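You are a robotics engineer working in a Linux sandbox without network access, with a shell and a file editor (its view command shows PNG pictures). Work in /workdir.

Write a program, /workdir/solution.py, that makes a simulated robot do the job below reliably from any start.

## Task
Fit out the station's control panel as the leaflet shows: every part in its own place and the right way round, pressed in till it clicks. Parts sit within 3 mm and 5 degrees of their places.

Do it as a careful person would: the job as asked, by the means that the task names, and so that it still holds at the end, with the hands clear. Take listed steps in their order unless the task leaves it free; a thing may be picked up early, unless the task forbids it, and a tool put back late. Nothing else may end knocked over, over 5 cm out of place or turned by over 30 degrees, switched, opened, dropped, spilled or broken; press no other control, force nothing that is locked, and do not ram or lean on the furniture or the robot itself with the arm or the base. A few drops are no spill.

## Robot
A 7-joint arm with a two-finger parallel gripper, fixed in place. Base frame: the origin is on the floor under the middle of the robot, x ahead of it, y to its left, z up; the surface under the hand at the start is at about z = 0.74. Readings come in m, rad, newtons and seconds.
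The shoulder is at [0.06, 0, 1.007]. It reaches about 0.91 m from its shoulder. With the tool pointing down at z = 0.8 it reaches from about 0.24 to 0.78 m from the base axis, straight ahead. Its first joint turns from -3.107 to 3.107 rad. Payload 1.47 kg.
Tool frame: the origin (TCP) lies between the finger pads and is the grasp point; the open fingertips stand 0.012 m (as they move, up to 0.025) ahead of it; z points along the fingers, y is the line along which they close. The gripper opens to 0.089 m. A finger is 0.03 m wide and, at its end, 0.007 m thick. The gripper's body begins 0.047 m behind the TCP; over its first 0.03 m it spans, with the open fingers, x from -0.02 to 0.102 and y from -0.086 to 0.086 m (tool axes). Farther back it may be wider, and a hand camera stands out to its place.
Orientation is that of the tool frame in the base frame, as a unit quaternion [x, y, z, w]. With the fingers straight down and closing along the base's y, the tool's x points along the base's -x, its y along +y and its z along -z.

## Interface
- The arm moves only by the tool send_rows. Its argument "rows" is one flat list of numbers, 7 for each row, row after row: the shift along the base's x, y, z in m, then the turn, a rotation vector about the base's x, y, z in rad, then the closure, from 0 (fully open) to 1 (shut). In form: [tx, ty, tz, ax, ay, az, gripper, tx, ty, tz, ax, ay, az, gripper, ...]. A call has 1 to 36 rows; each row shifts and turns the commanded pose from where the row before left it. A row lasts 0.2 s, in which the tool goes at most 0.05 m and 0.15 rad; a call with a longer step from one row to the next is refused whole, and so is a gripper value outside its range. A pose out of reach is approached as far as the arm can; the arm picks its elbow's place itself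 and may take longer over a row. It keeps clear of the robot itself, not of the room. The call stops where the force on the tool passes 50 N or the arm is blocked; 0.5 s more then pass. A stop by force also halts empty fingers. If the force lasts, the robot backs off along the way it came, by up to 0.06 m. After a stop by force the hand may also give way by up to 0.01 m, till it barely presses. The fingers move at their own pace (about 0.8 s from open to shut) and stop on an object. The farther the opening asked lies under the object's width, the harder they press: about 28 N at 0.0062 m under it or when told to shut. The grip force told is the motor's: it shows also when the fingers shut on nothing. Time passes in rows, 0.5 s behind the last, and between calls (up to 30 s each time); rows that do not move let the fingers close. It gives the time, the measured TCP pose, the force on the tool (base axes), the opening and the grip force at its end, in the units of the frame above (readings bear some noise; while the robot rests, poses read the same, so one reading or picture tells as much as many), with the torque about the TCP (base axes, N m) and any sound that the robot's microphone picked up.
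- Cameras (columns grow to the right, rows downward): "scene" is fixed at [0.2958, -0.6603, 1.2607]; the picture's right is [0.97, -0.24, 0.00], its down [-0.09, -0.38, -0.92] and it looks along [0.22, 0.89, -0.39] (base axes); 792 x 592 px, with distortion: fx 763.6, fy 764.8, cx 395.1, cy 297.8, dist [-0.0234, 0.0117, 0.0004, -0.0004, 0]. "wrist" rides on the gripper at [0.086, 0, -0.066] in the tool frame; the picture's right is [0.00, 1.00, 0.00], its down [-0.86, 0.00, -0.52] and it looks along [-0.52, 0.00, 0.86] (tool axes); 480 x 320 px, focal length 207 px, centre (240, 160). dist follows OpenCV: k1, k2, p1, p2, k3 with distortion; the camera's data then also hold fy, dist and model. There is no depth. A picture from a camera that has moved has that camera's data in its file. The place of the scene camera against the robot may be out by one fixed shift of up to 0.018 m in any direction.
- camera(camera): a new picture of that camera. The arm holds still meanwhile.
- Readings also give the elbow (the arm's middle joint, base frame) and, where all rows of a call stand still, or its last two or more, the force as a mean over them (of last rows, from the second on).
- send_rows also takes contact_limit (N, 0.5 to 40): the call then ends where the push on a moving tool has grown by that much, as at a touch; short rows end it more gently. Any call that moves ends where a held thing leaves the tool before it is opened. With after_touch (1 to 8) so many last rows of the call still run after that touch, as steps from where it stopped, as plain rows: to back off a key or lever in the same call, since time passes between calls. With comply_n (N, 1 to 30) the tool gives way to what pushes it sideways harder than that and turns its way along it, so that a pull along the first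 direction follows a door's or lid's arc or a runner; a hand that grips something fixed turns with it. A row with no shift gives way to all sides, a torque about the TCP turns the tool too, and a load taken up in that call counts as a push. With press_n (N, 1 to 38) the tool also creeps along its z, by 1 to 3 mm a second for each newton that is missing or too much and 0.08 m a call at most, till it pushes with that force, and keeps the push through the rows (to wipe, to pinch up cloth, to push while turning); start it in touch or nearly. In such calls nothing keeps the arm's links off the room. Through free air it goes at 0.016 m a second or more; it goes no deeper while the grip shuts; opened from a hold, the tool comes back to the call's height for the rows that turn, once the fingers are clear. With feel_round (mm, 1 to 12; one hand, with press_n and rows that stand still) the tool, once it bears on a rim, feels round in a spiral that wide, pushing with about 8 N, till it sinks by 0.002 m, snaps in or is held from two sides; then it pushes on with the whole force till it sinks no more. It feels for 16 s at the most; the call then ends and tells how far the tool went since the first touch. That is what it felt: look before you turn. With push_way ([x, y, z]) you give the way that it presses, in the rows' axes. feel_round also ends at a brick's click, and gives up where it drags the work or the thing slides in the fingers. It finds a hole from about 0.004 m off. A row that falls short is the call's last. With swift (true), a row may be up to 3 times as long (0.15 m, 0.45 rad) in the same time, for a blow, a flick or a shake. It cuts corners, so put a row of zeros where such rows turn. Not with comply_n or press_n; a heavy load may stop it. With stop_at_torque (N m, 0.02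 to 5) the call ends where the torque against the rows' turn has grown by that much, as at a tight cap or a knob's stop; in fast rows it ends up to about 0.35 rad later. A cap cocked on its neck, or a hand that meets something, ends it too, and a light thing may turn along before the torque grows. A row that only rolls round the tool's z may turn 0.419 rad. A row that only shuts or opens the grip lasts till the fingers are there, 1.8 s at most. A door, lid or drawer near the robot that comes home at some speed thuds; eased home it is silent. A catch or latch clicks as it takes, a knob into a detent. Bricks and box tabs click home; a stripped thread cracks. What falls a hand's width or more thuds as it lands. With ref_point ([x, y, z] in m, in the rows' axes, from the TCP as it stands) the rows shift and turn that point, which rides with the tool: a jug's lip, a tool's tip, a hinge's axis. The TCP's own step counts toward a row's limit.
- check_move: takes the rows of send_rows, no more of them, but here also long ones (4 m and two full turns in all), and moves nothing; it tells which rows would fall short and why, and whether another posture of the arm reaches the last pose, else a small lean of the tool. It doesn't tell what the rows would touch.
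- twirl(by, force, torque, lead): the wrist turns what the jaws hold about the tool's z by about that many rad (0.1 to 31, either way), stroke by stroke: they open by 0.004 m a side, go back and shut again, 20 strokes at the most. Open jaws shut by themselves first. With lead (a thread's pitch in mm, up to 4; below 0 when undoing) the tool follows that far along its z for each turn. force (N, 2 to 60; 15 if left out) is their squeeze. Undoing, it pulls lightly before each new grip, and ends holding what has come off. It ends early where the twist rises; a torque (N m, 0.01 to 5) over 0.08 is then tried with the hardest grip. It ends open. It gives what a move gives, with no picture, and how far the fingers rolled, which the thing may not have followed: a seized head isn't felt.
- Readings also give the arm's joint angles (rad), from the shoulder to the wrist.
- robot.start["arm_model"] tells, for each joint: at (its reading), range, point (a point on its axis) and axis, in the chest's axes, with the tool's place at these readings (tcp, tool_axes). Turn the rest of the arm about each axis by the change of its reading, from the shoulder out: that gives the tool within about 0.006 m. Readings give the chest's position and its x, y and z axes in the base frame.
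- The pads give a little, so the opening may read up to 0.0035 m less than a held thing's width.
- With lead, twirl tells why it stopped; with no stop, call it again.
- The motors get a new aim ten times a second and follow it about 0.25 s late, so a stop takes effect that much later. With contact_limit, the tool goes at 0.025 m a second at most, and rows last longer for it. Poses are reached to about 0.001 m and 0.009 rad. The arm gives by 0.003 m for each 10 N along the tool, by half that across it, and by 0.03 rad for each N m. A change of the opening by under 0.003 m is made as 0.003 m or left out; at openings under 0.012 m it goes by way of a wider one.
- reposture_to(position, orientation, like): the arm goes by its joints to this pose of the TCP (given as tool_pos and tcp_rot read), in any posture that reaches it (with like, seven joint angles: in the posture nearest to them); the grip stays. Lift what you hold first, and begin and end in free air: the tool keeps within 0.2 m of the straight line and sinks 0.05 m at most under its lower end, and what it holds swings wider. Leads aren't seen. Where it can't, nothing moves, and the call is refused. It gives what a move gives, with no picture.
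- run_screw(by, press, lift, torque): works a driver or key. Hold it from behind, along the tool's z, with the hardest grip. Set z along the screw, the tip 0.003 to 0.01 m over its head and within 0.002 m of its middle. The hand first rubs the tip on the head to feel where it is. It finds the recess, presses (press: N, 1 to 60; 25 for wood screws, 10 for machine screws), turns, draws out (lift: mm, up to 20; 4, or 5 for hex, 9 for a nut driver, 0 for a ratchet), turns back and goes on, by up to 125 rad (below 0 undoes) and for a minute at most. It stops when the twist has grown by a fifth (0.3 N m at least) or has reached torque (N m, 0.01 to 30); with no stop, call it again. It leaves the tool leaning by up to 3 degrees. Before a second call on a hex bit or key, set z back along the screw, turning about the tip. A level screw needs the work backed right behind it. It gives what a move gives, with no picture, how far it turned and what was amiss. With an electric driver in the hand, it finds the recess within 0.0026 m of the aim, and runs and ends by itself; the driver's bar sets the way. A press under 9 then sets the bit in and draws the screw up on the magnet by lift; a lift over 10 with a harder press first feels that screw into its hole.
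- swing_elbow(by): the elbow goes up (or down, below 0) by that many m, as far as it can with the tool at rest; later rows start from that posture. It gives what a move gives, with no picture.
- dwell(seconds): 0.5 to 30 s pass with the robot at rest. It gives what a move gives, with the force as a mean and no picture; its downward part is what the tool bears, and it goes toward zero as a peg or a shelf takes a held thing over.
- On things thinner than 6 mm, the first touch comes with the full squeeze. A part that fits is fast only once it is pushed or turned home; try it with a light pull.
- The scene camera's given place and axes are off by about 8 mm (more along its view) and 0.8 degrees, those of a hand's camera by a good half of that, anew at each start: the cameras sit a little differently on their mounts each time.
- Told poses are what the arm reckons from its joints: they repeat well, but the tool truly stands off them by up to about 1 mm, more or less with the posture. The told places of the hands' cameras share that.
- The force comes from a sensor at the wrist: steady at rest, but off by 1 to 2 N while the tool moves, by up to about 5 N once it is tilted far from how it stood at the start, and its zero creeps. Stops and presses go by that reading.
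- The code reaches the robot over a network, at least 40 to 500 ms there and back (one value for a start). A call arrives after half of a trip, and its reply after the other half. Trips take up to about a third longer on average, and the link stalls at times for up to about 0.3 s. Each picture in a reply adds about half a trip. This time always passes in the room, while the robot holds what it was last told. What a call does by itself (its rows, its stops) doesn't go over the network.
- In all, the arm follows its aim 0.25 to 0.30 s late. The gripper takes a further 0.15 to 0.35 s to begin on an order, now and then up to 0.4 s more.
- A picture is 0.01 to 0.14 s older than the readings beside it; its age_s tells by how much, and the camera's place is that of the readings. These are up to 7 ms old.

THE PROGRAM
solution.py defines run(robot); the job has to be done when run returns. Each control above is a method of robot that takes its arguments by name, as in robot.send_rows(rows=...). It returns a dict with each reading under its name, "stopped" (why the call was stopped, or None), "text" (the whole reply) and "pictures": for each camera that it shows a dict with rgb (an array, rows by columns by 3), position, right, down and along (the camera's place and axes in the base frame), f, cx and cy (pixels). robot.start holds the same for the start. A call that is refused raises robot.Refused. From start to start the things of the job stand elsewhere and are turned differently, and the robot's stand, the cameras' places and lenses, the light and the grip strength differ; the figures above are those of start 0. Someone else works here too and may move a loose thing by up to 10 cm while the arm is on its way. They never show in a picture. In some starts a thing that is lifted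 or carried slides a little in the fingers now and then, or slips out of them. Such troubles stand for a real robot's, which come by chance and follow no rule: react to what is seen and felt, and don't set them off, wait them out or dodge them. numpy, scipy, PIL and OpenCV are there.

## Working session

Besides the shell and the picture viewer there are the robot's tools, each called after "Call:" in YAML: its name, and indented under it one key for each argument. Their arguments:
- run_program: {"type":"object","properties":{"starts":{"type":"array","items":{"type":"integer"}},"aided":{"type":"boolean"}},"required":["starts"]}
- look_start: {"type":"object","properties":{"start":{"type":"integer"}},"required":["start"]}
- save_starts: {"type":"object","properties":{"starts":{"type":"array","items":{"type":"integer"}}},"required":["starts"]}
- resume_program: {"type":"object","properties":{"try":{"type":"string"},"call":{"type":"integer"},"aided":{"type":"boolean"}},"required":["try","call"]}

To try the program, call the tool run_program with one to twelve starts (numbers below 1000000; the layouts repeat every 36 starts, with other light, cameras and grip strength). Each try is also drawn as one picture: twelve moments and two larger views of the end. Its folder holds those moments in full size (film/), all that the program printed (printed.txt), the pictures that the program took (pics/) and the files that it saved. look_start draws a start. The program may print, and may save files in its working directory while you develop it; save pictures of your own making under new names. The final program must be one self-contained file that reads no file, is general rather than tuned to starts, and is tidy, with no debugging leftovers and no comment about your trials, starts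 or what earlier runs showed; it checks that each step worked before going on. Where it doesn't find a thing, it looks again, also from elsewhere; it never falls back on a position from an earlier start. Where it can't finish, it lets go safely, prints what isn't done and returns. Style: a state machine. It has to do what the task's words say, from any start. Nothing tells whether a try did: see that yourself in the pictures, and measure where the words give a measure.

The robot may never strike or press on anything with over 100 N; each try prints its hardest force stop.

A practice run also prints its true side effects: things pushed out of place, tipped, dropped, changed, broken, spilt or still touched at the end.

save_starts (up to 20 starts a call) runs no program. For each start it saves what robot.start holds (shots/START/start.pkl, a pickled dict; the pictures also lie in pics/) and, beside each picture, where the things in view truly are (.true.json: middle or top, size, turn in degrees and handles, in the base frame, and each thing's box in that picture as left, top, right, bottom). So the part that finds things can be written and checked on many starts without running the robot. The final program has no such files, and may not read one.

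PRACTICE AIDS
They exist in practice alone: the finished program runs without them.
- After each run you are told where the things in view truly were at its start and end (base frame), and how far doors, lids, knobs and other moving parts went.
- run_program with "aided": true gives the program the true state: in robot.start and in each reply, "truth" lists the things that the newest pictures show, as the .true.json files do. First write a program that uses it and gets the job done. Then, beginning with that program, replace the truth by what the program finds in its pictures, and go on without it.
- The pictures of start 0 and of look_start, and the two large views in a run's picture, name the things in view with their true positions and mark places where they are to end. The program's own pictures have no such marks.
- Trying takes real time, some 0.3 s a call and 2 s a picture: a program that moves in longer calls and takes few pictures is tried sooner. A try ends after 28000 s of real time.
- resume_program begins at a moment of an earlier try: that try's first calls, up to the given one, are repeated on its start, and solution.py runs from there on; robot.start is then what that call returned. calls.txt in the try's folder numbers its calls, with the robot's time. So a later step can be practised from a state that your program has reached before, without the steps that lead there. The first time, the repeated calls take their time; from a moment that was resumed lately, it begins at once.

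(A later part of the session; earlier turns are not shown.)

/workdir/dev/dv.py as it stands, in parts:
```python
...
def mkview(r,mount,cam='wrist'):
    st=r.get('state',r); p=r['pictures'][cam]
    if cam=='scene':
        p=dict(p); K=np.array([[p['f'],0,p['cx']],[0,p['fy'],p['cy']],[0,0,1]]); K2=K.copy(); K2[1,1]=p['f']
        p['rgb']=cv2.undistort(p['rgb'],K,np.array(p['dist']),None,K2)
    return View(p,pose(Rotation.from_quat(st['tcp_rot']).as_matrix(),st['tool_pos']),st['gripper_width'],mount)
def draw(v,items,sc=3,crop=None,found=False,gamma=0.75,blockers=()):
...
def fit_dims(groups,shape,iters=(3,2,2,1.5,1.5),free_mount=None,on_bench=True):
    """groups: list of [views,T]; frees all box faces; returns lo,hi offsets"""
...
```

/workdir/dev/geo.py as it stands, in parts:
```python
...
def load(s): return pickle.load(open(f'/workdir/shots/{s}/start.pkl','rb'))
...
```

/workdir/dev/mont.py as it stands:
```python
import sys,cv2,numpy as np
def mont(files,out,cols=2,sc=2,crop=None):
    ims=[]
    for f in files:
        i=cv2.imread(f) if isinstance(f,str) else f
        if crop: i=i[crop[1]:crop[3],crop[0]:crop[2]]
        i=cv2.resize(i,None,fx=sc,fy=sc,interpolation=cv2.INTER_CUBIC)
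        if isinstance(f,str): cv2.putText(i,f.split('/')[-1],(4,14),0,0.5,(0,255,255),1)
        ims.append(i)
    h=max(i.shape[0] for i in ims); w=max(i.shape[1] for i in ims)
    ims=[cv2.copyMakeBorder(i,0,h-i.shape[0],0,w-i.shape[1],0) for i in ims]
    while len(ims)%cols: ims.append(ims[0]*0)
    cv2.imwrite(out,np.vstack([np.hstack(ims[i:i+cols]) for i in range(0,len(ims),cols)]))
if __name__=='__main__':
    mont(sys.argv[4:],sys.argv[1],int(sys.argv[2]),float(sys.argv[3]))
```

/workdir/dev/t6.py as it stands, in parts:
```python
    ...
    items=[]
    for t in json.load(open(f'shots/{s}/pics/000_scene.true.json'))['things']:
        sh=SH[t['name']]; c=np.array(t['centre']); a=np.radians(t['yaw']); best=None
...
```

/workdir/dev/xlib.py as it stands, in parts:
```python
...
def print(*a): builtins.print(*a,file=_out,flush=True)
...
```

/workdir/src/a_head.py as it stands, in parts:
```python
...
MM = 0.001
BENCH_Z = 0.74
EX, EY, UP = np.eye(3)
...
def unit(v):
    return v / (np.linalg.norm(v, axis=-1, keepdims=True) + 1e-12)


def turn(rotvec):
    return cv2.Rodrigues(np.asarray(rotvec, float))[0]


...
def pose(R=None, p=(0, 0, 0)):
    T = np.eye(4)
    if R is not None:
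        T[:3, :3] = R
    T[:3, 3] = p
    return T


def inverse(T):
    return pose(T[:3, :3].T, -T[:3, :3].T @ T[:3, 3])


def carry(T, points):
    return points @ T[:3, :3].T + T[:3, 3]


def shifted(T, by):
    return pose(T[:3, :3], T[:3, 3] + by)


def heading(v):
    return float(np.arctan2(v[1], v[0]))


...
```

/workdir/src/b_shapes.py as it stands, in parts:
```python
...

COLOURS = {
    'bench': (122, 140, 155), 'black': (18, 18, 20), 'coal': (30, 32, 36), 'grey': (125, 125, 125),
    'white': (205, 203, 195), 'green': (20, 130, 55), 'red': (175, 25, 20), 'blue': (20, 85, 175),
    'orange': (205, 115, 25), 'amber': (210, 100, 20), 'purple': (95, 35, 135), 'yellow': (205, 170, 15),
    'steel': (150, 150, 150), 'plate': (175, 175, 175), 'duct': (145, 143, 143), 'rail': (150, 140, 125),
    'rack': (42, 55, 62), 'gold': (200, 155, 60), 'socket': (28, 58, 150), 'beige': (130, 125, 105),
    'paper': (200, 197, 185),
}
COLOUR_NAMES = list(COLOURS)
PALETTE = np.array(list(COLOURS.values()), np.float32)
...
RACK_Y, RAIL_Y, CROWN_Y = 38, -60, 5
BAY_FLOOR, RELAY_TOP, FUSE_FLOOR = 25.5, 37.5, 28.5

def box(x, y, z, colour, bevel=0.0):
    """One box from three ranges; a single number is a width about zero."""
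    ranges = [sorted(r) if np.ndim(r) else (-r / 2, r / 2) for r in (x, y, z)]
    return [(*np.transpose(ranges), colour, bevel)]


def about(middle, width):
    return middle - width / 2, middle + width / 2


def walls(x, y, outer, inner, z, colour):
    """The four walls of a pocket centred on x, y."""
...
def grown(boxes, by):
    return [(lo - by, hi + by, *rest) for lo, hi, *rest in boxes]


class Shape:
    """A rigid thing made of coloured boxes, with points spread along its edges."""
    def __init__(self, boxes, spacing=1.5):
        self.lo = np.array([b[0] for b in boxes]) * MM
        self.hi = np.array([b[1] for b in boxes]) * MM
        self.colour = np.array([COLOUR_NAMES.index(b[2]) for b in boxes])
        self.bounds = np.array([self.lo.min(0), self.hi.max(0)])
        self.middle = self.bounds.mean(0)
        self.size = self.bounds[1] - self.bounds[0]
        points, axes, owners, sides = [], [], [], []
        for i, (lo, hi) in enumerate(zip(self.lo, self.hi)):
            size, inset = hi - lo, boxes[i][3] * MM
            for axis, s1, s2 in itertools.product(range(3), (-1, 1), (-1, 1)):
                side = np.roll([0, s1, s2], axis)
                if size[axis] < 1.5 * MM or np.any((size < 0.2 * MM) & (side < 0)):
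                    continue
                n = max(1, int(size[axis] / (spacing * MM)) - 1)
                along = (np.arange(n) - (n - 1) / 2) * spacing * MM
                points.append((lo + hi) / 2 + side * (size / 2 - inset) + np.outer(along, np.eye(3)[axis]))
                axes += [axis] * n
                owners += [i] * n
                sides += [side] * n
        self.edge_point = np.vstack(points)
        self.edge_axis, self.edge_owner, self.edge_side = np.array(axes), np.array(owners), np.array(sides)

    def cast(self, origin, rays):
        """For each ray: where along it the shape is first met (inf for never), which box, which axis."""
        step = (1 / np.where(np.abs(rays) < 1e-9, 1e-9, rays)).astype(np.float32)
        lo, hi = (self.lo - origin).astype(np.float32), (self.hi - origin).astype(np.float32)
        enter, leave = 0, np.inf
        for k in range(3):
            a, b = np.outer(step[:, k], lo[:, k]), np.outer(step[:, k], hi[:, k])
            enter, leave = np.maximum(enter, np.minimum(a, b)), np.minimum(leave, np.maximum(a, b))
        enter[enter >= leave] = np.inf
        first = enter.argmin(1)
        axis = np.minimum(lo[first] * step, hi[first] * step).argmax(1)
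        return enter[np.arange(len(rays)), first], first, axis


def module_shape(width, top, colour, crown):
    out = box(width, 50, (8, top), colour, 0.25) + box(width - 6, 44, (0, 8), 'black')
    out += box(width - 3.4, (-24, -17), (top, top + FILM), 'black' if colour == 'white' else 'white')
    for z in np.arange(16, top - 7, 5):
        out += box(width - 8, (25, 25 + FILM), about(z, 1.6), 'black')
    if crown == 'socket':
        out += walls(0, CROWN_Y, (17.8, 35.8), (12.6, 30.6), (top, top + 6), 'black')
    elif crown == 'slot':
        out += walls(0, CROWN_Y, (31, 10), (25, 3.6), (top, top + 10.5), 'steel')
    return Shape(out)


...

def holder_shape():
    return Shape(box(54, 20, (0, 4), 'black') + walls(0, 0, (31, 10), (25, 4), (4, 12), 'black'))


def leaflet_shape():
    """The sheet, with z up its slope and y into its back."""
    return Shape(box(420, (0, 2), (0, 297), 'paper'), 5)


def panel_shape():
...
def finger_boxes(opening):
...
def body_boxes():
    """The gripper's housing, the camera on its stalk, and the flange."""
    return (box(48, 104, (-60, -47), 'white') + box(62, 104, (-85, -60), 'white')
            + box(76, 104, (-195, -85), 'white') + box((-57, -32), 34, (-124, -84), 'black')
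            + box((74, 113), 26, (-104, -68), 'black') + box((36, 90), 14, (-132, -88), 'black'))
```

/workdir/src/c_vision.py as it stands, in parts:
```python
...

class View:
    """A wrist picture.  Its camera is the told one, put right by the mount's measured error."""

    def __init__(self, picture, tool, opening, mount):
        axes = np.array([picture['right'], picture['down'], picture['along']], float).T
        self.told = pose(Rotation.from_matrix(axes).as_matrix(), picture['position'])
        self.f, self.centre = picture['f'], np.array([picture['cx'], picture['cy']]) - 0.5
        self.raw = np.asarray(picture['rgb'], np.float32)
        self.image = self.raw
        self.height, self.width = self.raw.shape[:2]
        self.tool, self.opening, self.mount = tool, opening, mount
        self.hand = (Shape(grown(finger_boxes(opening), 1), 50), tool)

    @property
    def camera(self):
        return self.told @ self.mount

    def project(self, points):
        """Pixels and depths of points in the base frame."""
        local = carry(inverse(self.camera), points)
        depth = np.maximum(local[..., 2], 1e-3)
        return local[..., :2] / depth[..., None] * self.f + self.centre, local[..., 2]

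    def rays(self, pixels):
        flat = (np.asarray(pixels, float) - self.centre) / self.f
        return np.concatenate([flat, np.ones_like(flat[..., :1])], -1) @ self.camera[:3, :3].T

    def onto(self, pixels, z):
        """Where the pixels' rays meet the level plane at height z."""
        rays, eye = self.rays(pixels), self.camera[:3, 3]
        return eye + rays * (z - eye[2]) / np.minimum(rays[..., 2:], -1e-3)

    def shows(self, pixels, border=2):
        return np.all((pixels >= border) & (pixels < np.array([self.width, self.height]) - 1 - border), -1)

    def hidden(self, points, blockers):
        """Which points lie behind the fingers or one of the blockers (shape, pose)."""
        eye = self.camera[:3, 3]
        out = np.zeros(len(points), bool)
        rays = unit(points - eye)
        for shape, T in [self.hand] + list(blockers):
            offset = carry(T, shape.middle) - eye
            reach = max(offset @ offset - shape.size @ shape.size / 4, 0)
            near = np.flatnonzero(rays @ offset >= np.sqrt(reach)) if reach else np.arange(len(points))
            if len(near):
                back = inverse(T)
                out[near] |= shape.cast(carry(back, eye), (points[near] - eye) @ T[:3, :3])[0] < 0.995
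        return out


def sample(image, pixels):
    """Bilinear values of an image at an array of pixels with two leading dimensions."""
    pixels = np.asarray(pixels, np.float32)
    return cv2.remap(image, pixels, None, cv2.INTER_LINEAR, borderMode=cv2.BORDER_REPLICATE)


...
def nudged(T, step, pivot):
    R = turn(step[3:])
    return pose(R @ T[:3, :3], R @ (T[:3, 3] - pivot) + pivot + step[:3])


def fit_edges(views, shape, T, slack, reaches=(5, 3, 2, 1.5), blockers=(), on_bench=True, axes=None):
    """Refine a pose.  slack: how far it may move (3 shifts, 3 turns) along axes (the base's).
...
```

View /workdir/v/a.png

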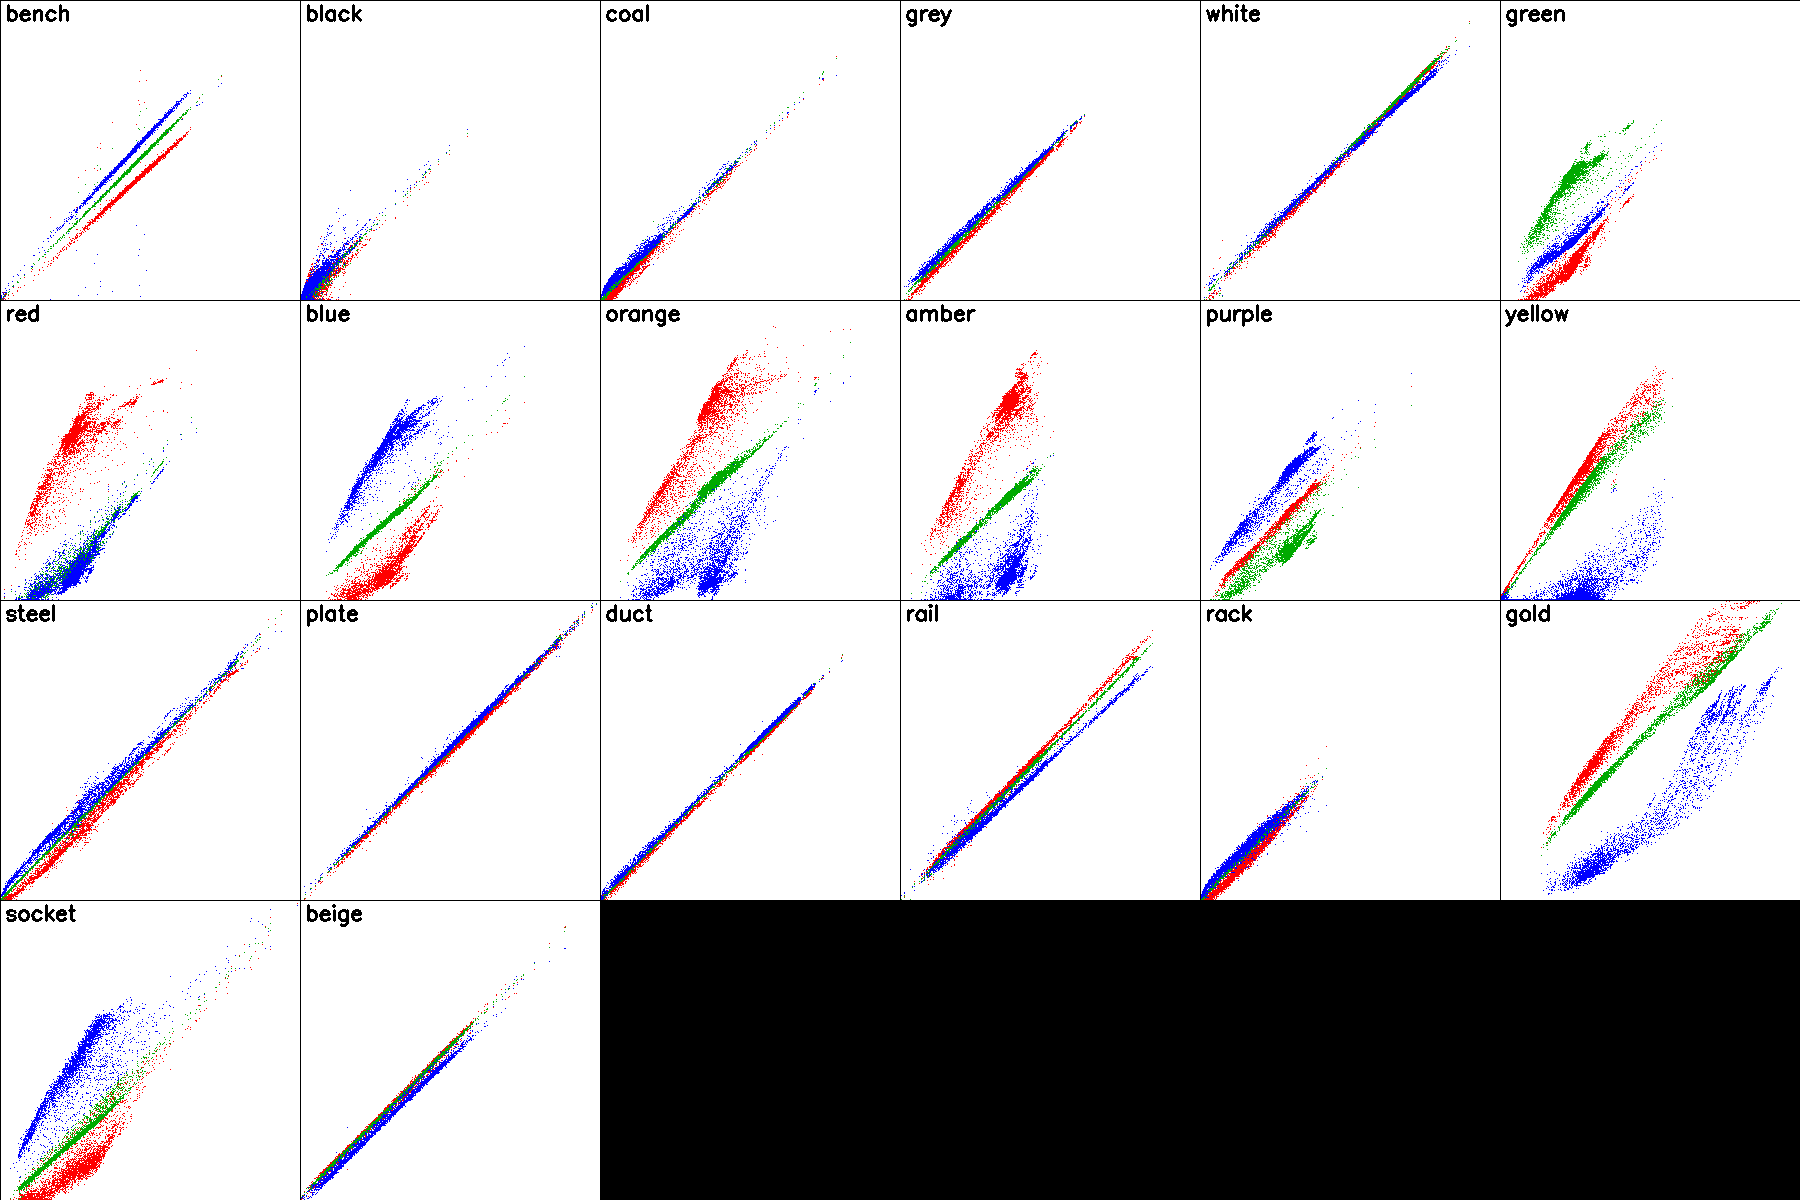

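```bash
cd /workdir; python - <<'E'
s=open('src/b_shapes.py').read()
a=s.index('COLOURS = {'); b=s.index('COLOUR_NAMES')
s=s[:a]+'''COLOURS = {
    'bench': (122, 140, 155), 'floor': (32, 31, 36), 'black': (14, 17, 22), 'coal': (32, 35, 39),
    'grey': (128, 131, 132), 'white': (200, 203, 196), 'green': (25, 135, 58), 'red': (180, 28, 22),
    'blue': (20, 88, 175), 'orange': (205, 120, 20), 'amber': (205, 108, 18), 'purple': (95, 45, 142),
    'yellow': (200, 172, 10), 'steel': (170, 174, 177), 'plate': (170, 173, 175), 'duct': (160, 162, 164),
    'rail': (150, 145, 130), 'rack': (44, 54, 62), 'gold': (205, 168, 62), 'socket': (30, 68, 155),
    'beige': (135, 135, 122), 'paper': (190, 190, 178),
}
'''+s[b:]
s=s.replace('''        return enter[np.arange(len(rays)), first], first, axis
''','''        return enter[np.arange(len(rays)), first], first, axis

    def seen_from(self, eye, n):
        """Surface points spread evenly over the outline, their colours, and the outline's area."""
        ahead = unit(self.middle - eye)
        side = unit(np.cross(ahead, (0.38, 0.53, 0.76)))
        frame = np.array([side, np.cross(ahead, side)])
        spans = 1.1 * np.abs(frame) @ self.size
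        grid = (np.indices((n, n)).reshape(2, -1).T + 0.5) / n - 0.5
        rays = self.middle - eye + (grid * spans) @ frame
        reach, which, _ = self.cast(eye, rays)
        hit = np.isfinite(reach)
        return eye + rays[hit] * reach[hit, None], self.colour[which[hit]], spans.prod() * hit.mean()
''')
s=s.replace('''        self.size = self.bounds[1] - self.bounds[0]
''','''        self.size = self.bounds[1] - self.bounds[0]
        self.bulky = np.flatnonzero((self.hi - self.lo).min(1) > 0.9 * MM)
        self.corners = np.where(np.indices((2, 2, 2)).reshape(3, 8).T, self.hi[:, None], self.lo[:, None])
''')
s=s.replace('''def holder_shape():
    return Shape(box(54, 20, (0, 4), 'black') + walls(0, 0, (31, 10), (25, 4), (4, 12), 'black'))''','''def holder_shape(with_card):
    out = box(54, 20, (0, CARD_FLOOR), 'black') + walls(0, 0, (31, 10), (25, 3.6), (CARD_FLOOR, 12), 'black')
    return Shape(out + (box(24, 3, (CARD_FLOOR, CARD_FLOOR + 32), 'yellow') if with_card else []))''')
s=s.replace("BAY_FLOOR, RELAY_TOP, FUSE_FLOOR = 25.5, 37.5, 28.5","BAY_FLOOR, RELAY_TOP, FUSE_FLOOR, CARD_FLOOR = 25.5, 37.5, 28.5, 4")
open('src/b_shapes.py','w').write(s)

s=open('src/c_vision.py').read()
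s=s.replace('''class View:
''','''def opponent(rgb):
    """Brightness, red against green, and green against blue."""
    return rgb @ np.array([[1 / 3, 1, 0], [1 / 3, -1, 1], [1 / 3, 0, -1]], np.float32)


BIN_LOW, BIN_SIZE, BIN_COUNT = np.array([0, -150, -141]), np.array([6, 3, 3]), np.array([48, 120, 115])


def colour_table():
    """The log likelihood of every binned colour for each material, under any shade and glare."""
    shades = {1.25: 0.4, 1.1: 1.5, 0.95: 2, 0.8: 1.2, 0.65: 0.8, 0.5: 0.6, 0.35: 0.25}
    glares = {0: 1, 35: 0.5, 60: 0.2, 90: 0.08, 125: 0.04, 160: 0.02}
    table = []
    for name, rgb in zip(COLOUR_NAMES, PALETTE):
        if name == 'bench':
            looks = [(rgb.mean() * k + (rgb - rgb.mean()) * k ** 0.4, w) for k, w in shades.items()]
        else:
            looks = [(np.hypot(rgb * k, g), w * u) for k, w in shades.items() for g, u in glares.items()]
        means, weights = opponent(np.array([a for a, _ in looks])), np.array([w for _, w in looks])
        tint = 3 + 0.05 * np.linalg.norm(means[:, 1:], axis=1)
        bells = []
        for k, spread in enumerate((8 + 0.04 * means[:, 0], tint, tint)):
            z = (BIN_LOW[k] + BIN_SIZE[k] * np.arange(BIN_COUNT[k]) - means[:, k, None]) / spread[:, None]
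            bells.append((1 + z ** 2 / 6) ** -3.5 / (2.6 * spread[:, None]))
        density = (bells[0].T * weights / weights.sum()) @ (bells[1][:, :, None] * bells[2][:, None]).reshape(len(looks), -1)
        table.append(np.log(density.ravel() + 1e-8).astype(np.float32))
    return np.array(table)


COLOUR_TABLE = colour_table()
PROOF = 3.0


class View:
''')
s=s.replace('''        self.hand = (Shape(grown(finger_boxes(opening), 1), 50), tool)

    @property
    def camera(self):
        return self.told @ self.mount
''','''        self.hand = (Shape(grown(finger_boxes(opening), 1), 50), tool)
        self.pixels = np.indices((self.width, self.height)).T
        self.code = self.blind = self.bare = self.ground = self.top = None

    @property
    def camera(self):
        return self.told @ self.mount

    def balance(self, gain):
        """Scale the channels so that the bench has its usual colour, and bin the colours."""
        self.image = self.raw * np.float32(gain)
        bins = np.clip(np.rint((opponent(self.image) - BIN_LOW) / BIN_SIZE), 0, BIN_COUNT - 1).astype(int)
        self.code = np.ravel_multi_index(bins.transpose(2, 0, 1), BIN_COUNT)

    def silhouettes(self, shape, T):
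        """Outline, colour and top height of each box of a shape, the lowest first."""
        corners = carry(T, shape.corners[shape.bulky])
        pixels, depth = self.project(corners)
        tops = corners[..., 2].max(1)
        for i in np.argsort(tops):
            if depth[i].min() > 0.005:
                yield cv2.convexHull(np.rint(pixels[i]).astype(np.int32)), int(shape.colour[shape.bulky[i]]), tops[i]

    def expect(self, things):
        """Note what each pixel would show if there were only these things (shape, pose)."""
        self.ground, self.top = self.bare.copy(), np.zeros(self.bare.shape, np.float32)
        for shape, T in sorted(things, key=lambda thing: carry(thing[1], thing[0].corners)[..., 2].max()):
            for outline, colour, top in self.silhouettes(shape, T):
                cv2.fillConvexPoly(self.ground, outline, colour)
                cv2.fillConvexPoly(self.top, outline, float(top))

    def evidence(self, points, colours):
        """How much better these colours at these points explain the picture than what is expected there.

        Also tells which of the points the picture can say anything about.
        """
        pixels, depth = self.project(points)
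        u = np.clip(np.rint(pixels[..., 0]), 0, self.width - 1).astype(int)
        v = np.clip(np.rint(pixels[..., 1]), 0, self.height - 1).astype(int)
        code, seen = self.code[v, u], self.shows(pixels, 0) & (depth > 0.02) & ~self.blind[v, u]
        proof = np.clip(COLOUR_TABLE[colours, code] - COLOUR_TABLE[self.ground[v, u], code], -PROOF, PROOF)
        proof = np.minimum(proof, np.maximum(COLOUR_TABLE[colours, code] - BEST_COLOUR[code] + 2 * PROOF, -PROOF))
        seen &= (points[..., 2] > self.top[v, u]) | (proof > 1)
        return proof * seen, seen
''')
s=s.replace("COLOUR_TABLE = colour_table()\n","COLOUR_TABLE = colour_table()\nBEST_COLOUR = COLOUR_TABLE.max(0)\n")
open('src/c_vision.py','w').write(s)
E
cat >> src/d_find.py <<'E'


def weigh(views, shape, T, shifts=np.zeros((1, 3)), n=16):
    """The evidence for a shape at a pose, moved by each of the shifts, and how much of it is seen.

    Both are areas summed over the views, so their ratio runs from -PROOF to PROOF.
    """
    total, seen = np.zeros(len(shifts)), np.full(len(shifts), 1e-9)
    for view in views:
        points, colours, area = shape.seen_from(carry(inverse(T), view.camera[:3, 3]), n)
        if len(points):
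            proof, shown = view.evidence(carry(T, points) + shifts[:, None], colours)
            total, seen = total + area * proof.mean(1), seen + area * shown.mean(1)
    return total, seen


def resting(shape, up, yaw, at):
    """The pose of a shape on the bench with its axis up pointing upward and its middle over at."""
    other = np.roll(np.abs(up), 1)
    R = turn(UP * yaw) @ np.array([other, np.cross(up, other), up])
    return pose(R, np.array([at[0], at[1], BENCH_Z + np.abs(up) @ shape.size / 2]) - R @ shape.middle)


def upper_side(T):
    """The shape's own axis that points most nearly upward."""
    k = np.argmax(np.abs(T[2, :3]))
    return np.eye(3)[k] * np.sign(T[2, k])


def spun(shape, T, rotvec):
    return nudged(T, np.r_[0, 0, 0, rotvec], carry(T, shape.middle))


def level_grid(reach, count):
    line = np.linspace(-reach, reach, count)
    return np.array([(x, y, 0) for x in line for y in line])


def best_of(views, shape, poses, shifts, keep=1, n=16):
    """The poses, each at its best shift, that have the most evidence."""
    found = []
    for T in poses:
        total = weigh(views, shape, T, shifts, n)[0]
        found.append((total.max(), shifted(T, shifts[total.argmax()])))
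    return [T for _, T in sorted(found, key=lambda f: -f[0])[:keep]]


def climb(views, shape, T, reach, angle, rounds=3):
    """Slide and spin a thing on the bench to where its evidence peaks."""
    for k in range(rounds):
        poses = [spun(shape, T, UP * a * angle / 2 ** k) for a in (0, -1, 1)]
        T = best_of(views, shape, poses, level_grid(reach / 2 ** k, 5), n=26)[0]
    return T


def showing(views, point, count):
    """The views that show a point best."""
    merit = []
    for view in views:
        pixel, depth = view.project(point)
        clear = depth > 0.03 and view.shows(pixel, 8) and not view.blind[int(pixel[1]), int(pixel[0])]
        merit.append(clear / np.linalg.norm(point - view.camera[:3, 3]))
    return [views[i] for i in np.argsort(merit)[::-1][:count] if merit[i] > 0]


def hints(views, colour, points, spread, count):
    """Places in a grid of points where the views show a colour that nothing known explains."""
    total, seen = np.zeros(points.shape[:2]), np.zeros(points.shape[:2])
    for view in views:
        proof, shown = view.evidence(points, COLOUR_NAMES.index(colour))
        total, seen = total + proof, seen + shown
    mean = ndimage.gaussian_filter(np.maximum(total / np.maximum(seen, 1), 0), spread)
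    peaks = (mean == ndimage.maximum_filter(mean, 5)) & (mean > 0.5)
    return points[peaks][np.argsort(-mean[peaks])[:count]]
E
cat > dev/t7.py <<'E'
from dv import *
cal=pickle.load(open('dev/cal.pkl','rb')); ims=[]; G=[]
sh=leaflet_shape()
for s,(P,mount) in cal.items():
    L=pickle.load(open(f'runs/009_start{s}/log.pkl','rb')); V=[mkview(r,mount) for t,r in L]+[mkview(pickle.load(open(f'shots/{s}/start.pkl','rb')),mount)]
    for v in V:
        w=carry(inverse(P),v.onto(v.pixels,BENCH_Z)); v.blind=np.zeros((320,480),np.uint8)
        for o,c,t in v.silhouettes(*v.hand): cv2.fillConvexPoly(v.blind,o,1)
        v.blind=v.blind>0
        m=(np.abs(w[...,0])>0.17)&(np.abs(w[...,0])<0.5)&(np.abs(w[...,1]+0.03)<0.13)&~v.blind
        if m.sum()>2000: gain=PALETTE[0]/np.median(v.raw[m],0)
        v.balance(gain); v.bare=np.zeros((320,480),np.uint8); v.expect([(panel_shape(),P)])
    t=time.time()
    low=Shape(box(420,(0,2),(0,120),'paper'),50)
    poses=[P@pose(turn(UP*a)@turn(-EX*np.radians(32)),[0,0.22,0]) for a in np.radians(np.arange(-40,41,4))]
    VV=[V[i] for i in (0,2,4,6)]
    T=best_of(VV,low,poses,level_grid(0.15,21),n=20)[0]; T=climb(VV,low,T,0.012,0.04)
    tot,seen=weigh(VV,low,T); 
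    T,q=fit_edges(V,sh,T,[.02,.02,.002,.05,1e-4,.05],(10,8,6,4,3,2),axes=T[:3,:3]@turn(EX*np.radians(32)))
    Lc=inverse(P)@T; print(s,tot/seen,q,Lc[:3,3],np.degrees(heading(Lc[:,0])),np.degrees(np.arccos(Lc[2,2])),time.time()-t)
    ims+=[draw(V[i],[(sh,T)],1) for i in (0,2,4,6,13)]; G.append([V,T])
fit_dims(G,sh,(5,4,3,2))
mont(ims,'v/a.png',5,0.8)
E
rm -f v/a.png; python dev/t7.py
```

```text
0 [2.4931] 0.7177141592515176 [0.0093 0.2148 0.0056] -9.692895049359693 35.865590192368984 0.7640407085418701
3 [2.34] 0.813366571880449 [-0.1537  0.1808  0.0047] -18.139913486313205 30.214507146610124 1.2246365547180176
6 [2.6391] 0.8671548240856045 [-0.1126  0.125   0.0045] 1.446127519980614 29.92711746433794 1.305276870727539
9 [2.5206] 0.8143099726104226 [-0.0232  0.2055  0.0056] -3.480090009629642 36.350942548986694 0.9873228073120117
15 [2.4193] 0.6917212916254257 [-0.0357  0.1927  0.0062] 2.3494789355758785 36.76238101343334 0.9919300079345703
18 [2.5522] 0.974291815351972 [0.0472 0.1923 0.005 ] 13.148753636319698 30.224272744096723 1.3677144050598145
0 paper -210.32   210.32  |    0.92     1.08  |   -0.00   297.00?
```

View /workdir/v/a.png

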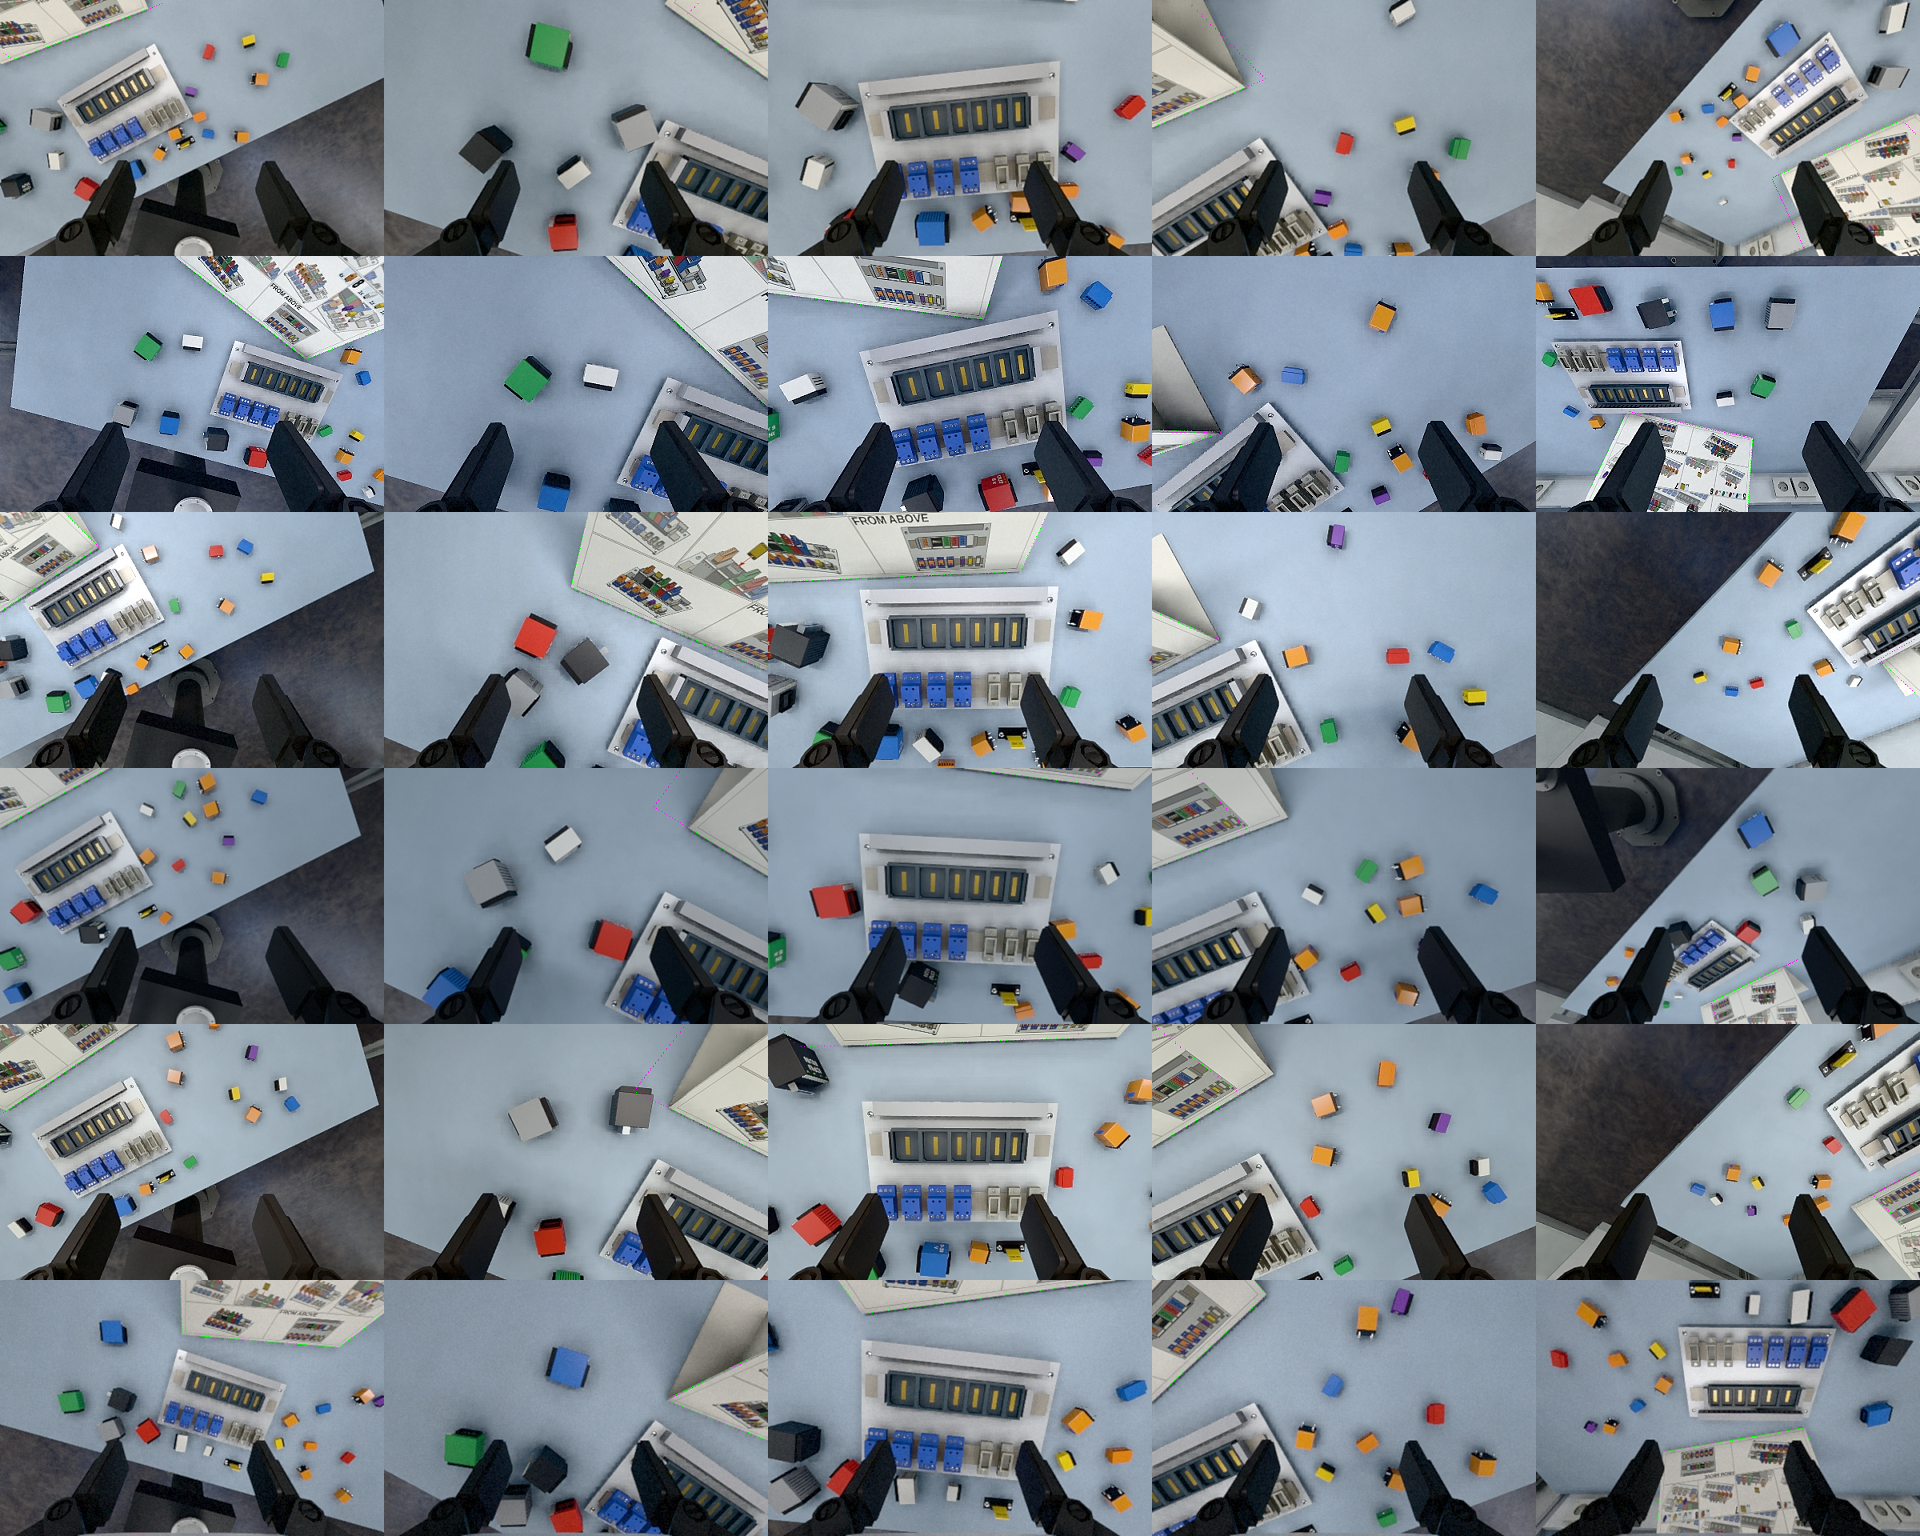

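```bash
cd /workdir; cat > dev/t8.py <<'E'
from dv import *
import dv
ims=[]; psh=panel_shape(); res={}
for s in range(36):
    d=pickle.load(open(f'shots/{s}/start.pkl','rb')); v=mkview(d,np.eye(4),'scene')
    tr=json.load(open(f'shots/{s}/pics/000_scene.true.json'))['things']; c=[t for t in tr if 'card' in t['name']][0]
    yaw=np.radians(c['yaw']); P=pose(turn(UP*yaw),[c['centre'][0],c['centre'][1],0.74])@pose(None,[-0.1,0.165,0])
    v.hand=(Shape(grown(finger_boxes(0.0888)+body_boxes(),2),50),v.tool)
    P0=P.copy()
    w=carry(inverse(P),v.onto(v.pixels,BENCH_Z)); m=(np.abs(w[...,0])>0.17)&(np.abs(w[...,0])<0.5)&(np.abs(w[...,1]+0.03)<0.13)
    v.balance(PALETTE[0]/np.median(v.raw[m],0)); v.bare=np.zeros(m.shape,np.uint8); v.blind=v.bare>0; v.expect([])
    sh3=np.array([(x,y,z) for x in np.arange(-.024,.025,.004) for y in np.arange(-.024,.025,.004) for z in (-.012,0,.012)])
    P=best_of([v],psh,[P],sh3,n=50)[0]
    P,q=fit_edges([v],psh,P,[.02]*3+[.02]*3,(6,4,3,2))
    best=None
    for W in (360,380,400,420,440):
      sh=Shape(box(W,(0,.1),(0,W*297/420),'paper'),5)
      for lean in (25,30,35,40):
        poses=[P@pose(turn(UP*a)@turn(-EX*np.radians(lean)),[0,0.2,0.005]) for a in np.radians(np.arange(-24,25,6))]
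        T=best_of([v],sh,poses,level_grid(0.16,13),n=14)[0]; T=climb([v],sh,T,0.02,0.06)
        T,q2=fit_edges([v],sh,T,[.02,.02,.0003,.1,1e-4,.1],(14,10,6,4,2),axes=T[:3,:3]@turn(EX*np.radians(lean)),on_bench=False)
        if best is None or q2>best[0]: best=(q2,W,T,sh)
    q2,W,T,sh=best; Lc=inverse(P)@T; res[s]=(P0,Lc,W)
    print(s,round(q,2),round(q2,2),W,Lc[:3,3].round(3),round(np.degrees(heading(Lc[:,0]))),round(np.degrees(np.arccos(Lc[2,2])),1),flush=True)
    x,z=np.meshgrid(np.linspace(-.5,.5,480)*W*MM,np.linspace(1,0,340)*W*297/420*MM)
    im=np.ascontiguousarray(np.clip(sample(v.image,v.project(carry(T,np.stack([x,0*x,z],-1)))[0]),0,255).astype(np.uint8)[...,::-1]); cv2.putText(im,str(s),(380,30),0,1,(0,0,255),2); ims.append(im)
pickle.dump((res,ims),open('dev/leaf.pkl','wb'))
mont([cv2.resize(i[225:340,250:450],None,fx=1.6,fy=1.6,interpolation=cv2.INTER_CUBIC) for i in ims],'v/a.png',6,1)
E
rm -f v/a.png; timeout 550 python dev/t8.py
```

```text
0 0.71 0.99 420 [-0.025  0.222  0.006] -9 30.2
1 0.72 0.98 440 [0.012 0.194 0.005] -17 30.2
2 0.77 0.87 440 [0.006 0.234 0.008] -2 31.6
3 0.78 0.97 420 [-0.164  0.18   0.009] -17 29.7
4 0.75 0.97 420 [-0.063  0.224  0.008] 7 31.6
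5 0.71 0.78 420 [-0.021  0.176  0.012] -5 30.6
6 0.7 0.81 420 [-0.113  0.124  0.008] 3 30.9
7 0.72 0.98 420 [-0.004  0.143  0.013] -1 31.2
8 0.69 0.88 440 [-0.045  0.197  0.012] -1 30.1
9 0.7 0.99 420 [0.057 0.192 0.011] -3 29.9
10 0.69 0.64 440 [-0.046  0.202  0.023] 11 41.3
11 0.71 0.96 420 [-0.122  0.177  0.007] 0 30.5
12 0.79 0.63 440 [0.06  0.238 0.006] -19 40.2
13 0.74 0.98 420 [-0.017  0.21   0.011] 0 29.9
14 0.68 0.79 440 [0.002 0.195 0.013] -7 35.3
15 0.67 0.73 420 [0.021 0.198 0.008] 6 32.7
16 0.82 0.54 360 [0.072 0.265 0.037] 23 51.5
17 0.82 0.68 420 [-0.13   0.257  0.022] 31 49.7
18 0.73 0.99 420 [0.048 0.193 0.006] 14 30.3
19 0.68 0.98 440 [-0.13   0.214 -0.009] 13 30.2
20 0.78 0.6 380 [0.073 0.267 0.02 ] -22 39.8
21 0.7 0.79 420 [-0.094  0.124  0.006] 6 29.5
22 0.78 0.75 440 [0.056 0.204 0.014] 13 32.7
23 0.76 0.83 440 [-0.033  0.117 -0.007] -4 33.4
24 0.73 0.97 420 [-0.008  0.217  0.005] 11 35.0
25 0.75 0.97 400 [0.064 0.206 0.009] 1 32.6
26 0.75 0.85 420 [-0.053  0.165  0.004] -7 34.4
27 0.72 0.96 420 [0.117 0.221 0.008] -4 33.7
28 0.72 0.98 420 [-0.049  0.205  0.006] -1 31.1
29 0.74 0.98 440 [-0.019  0.21   0.007] 11 31.7
30 0.76 0.95 420 [-0.032  0.184  0.007] 2 31.4
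31 0.66 0.9 420 [-0.135  0.159  0.004] -7 30.4
32 0.73 0.71 380 [ 0.05   0.361 -0.007] -6 0.9
33 0.71 0.97 420 [-0.111  0.21   0.005] -1 30.0
34 0.65 0.56 420 [0.191 0.214 0.014] -2 41.5
35 0.68 0.8 440 [-0.135  0.193 -0.   ] 7 31.5
```

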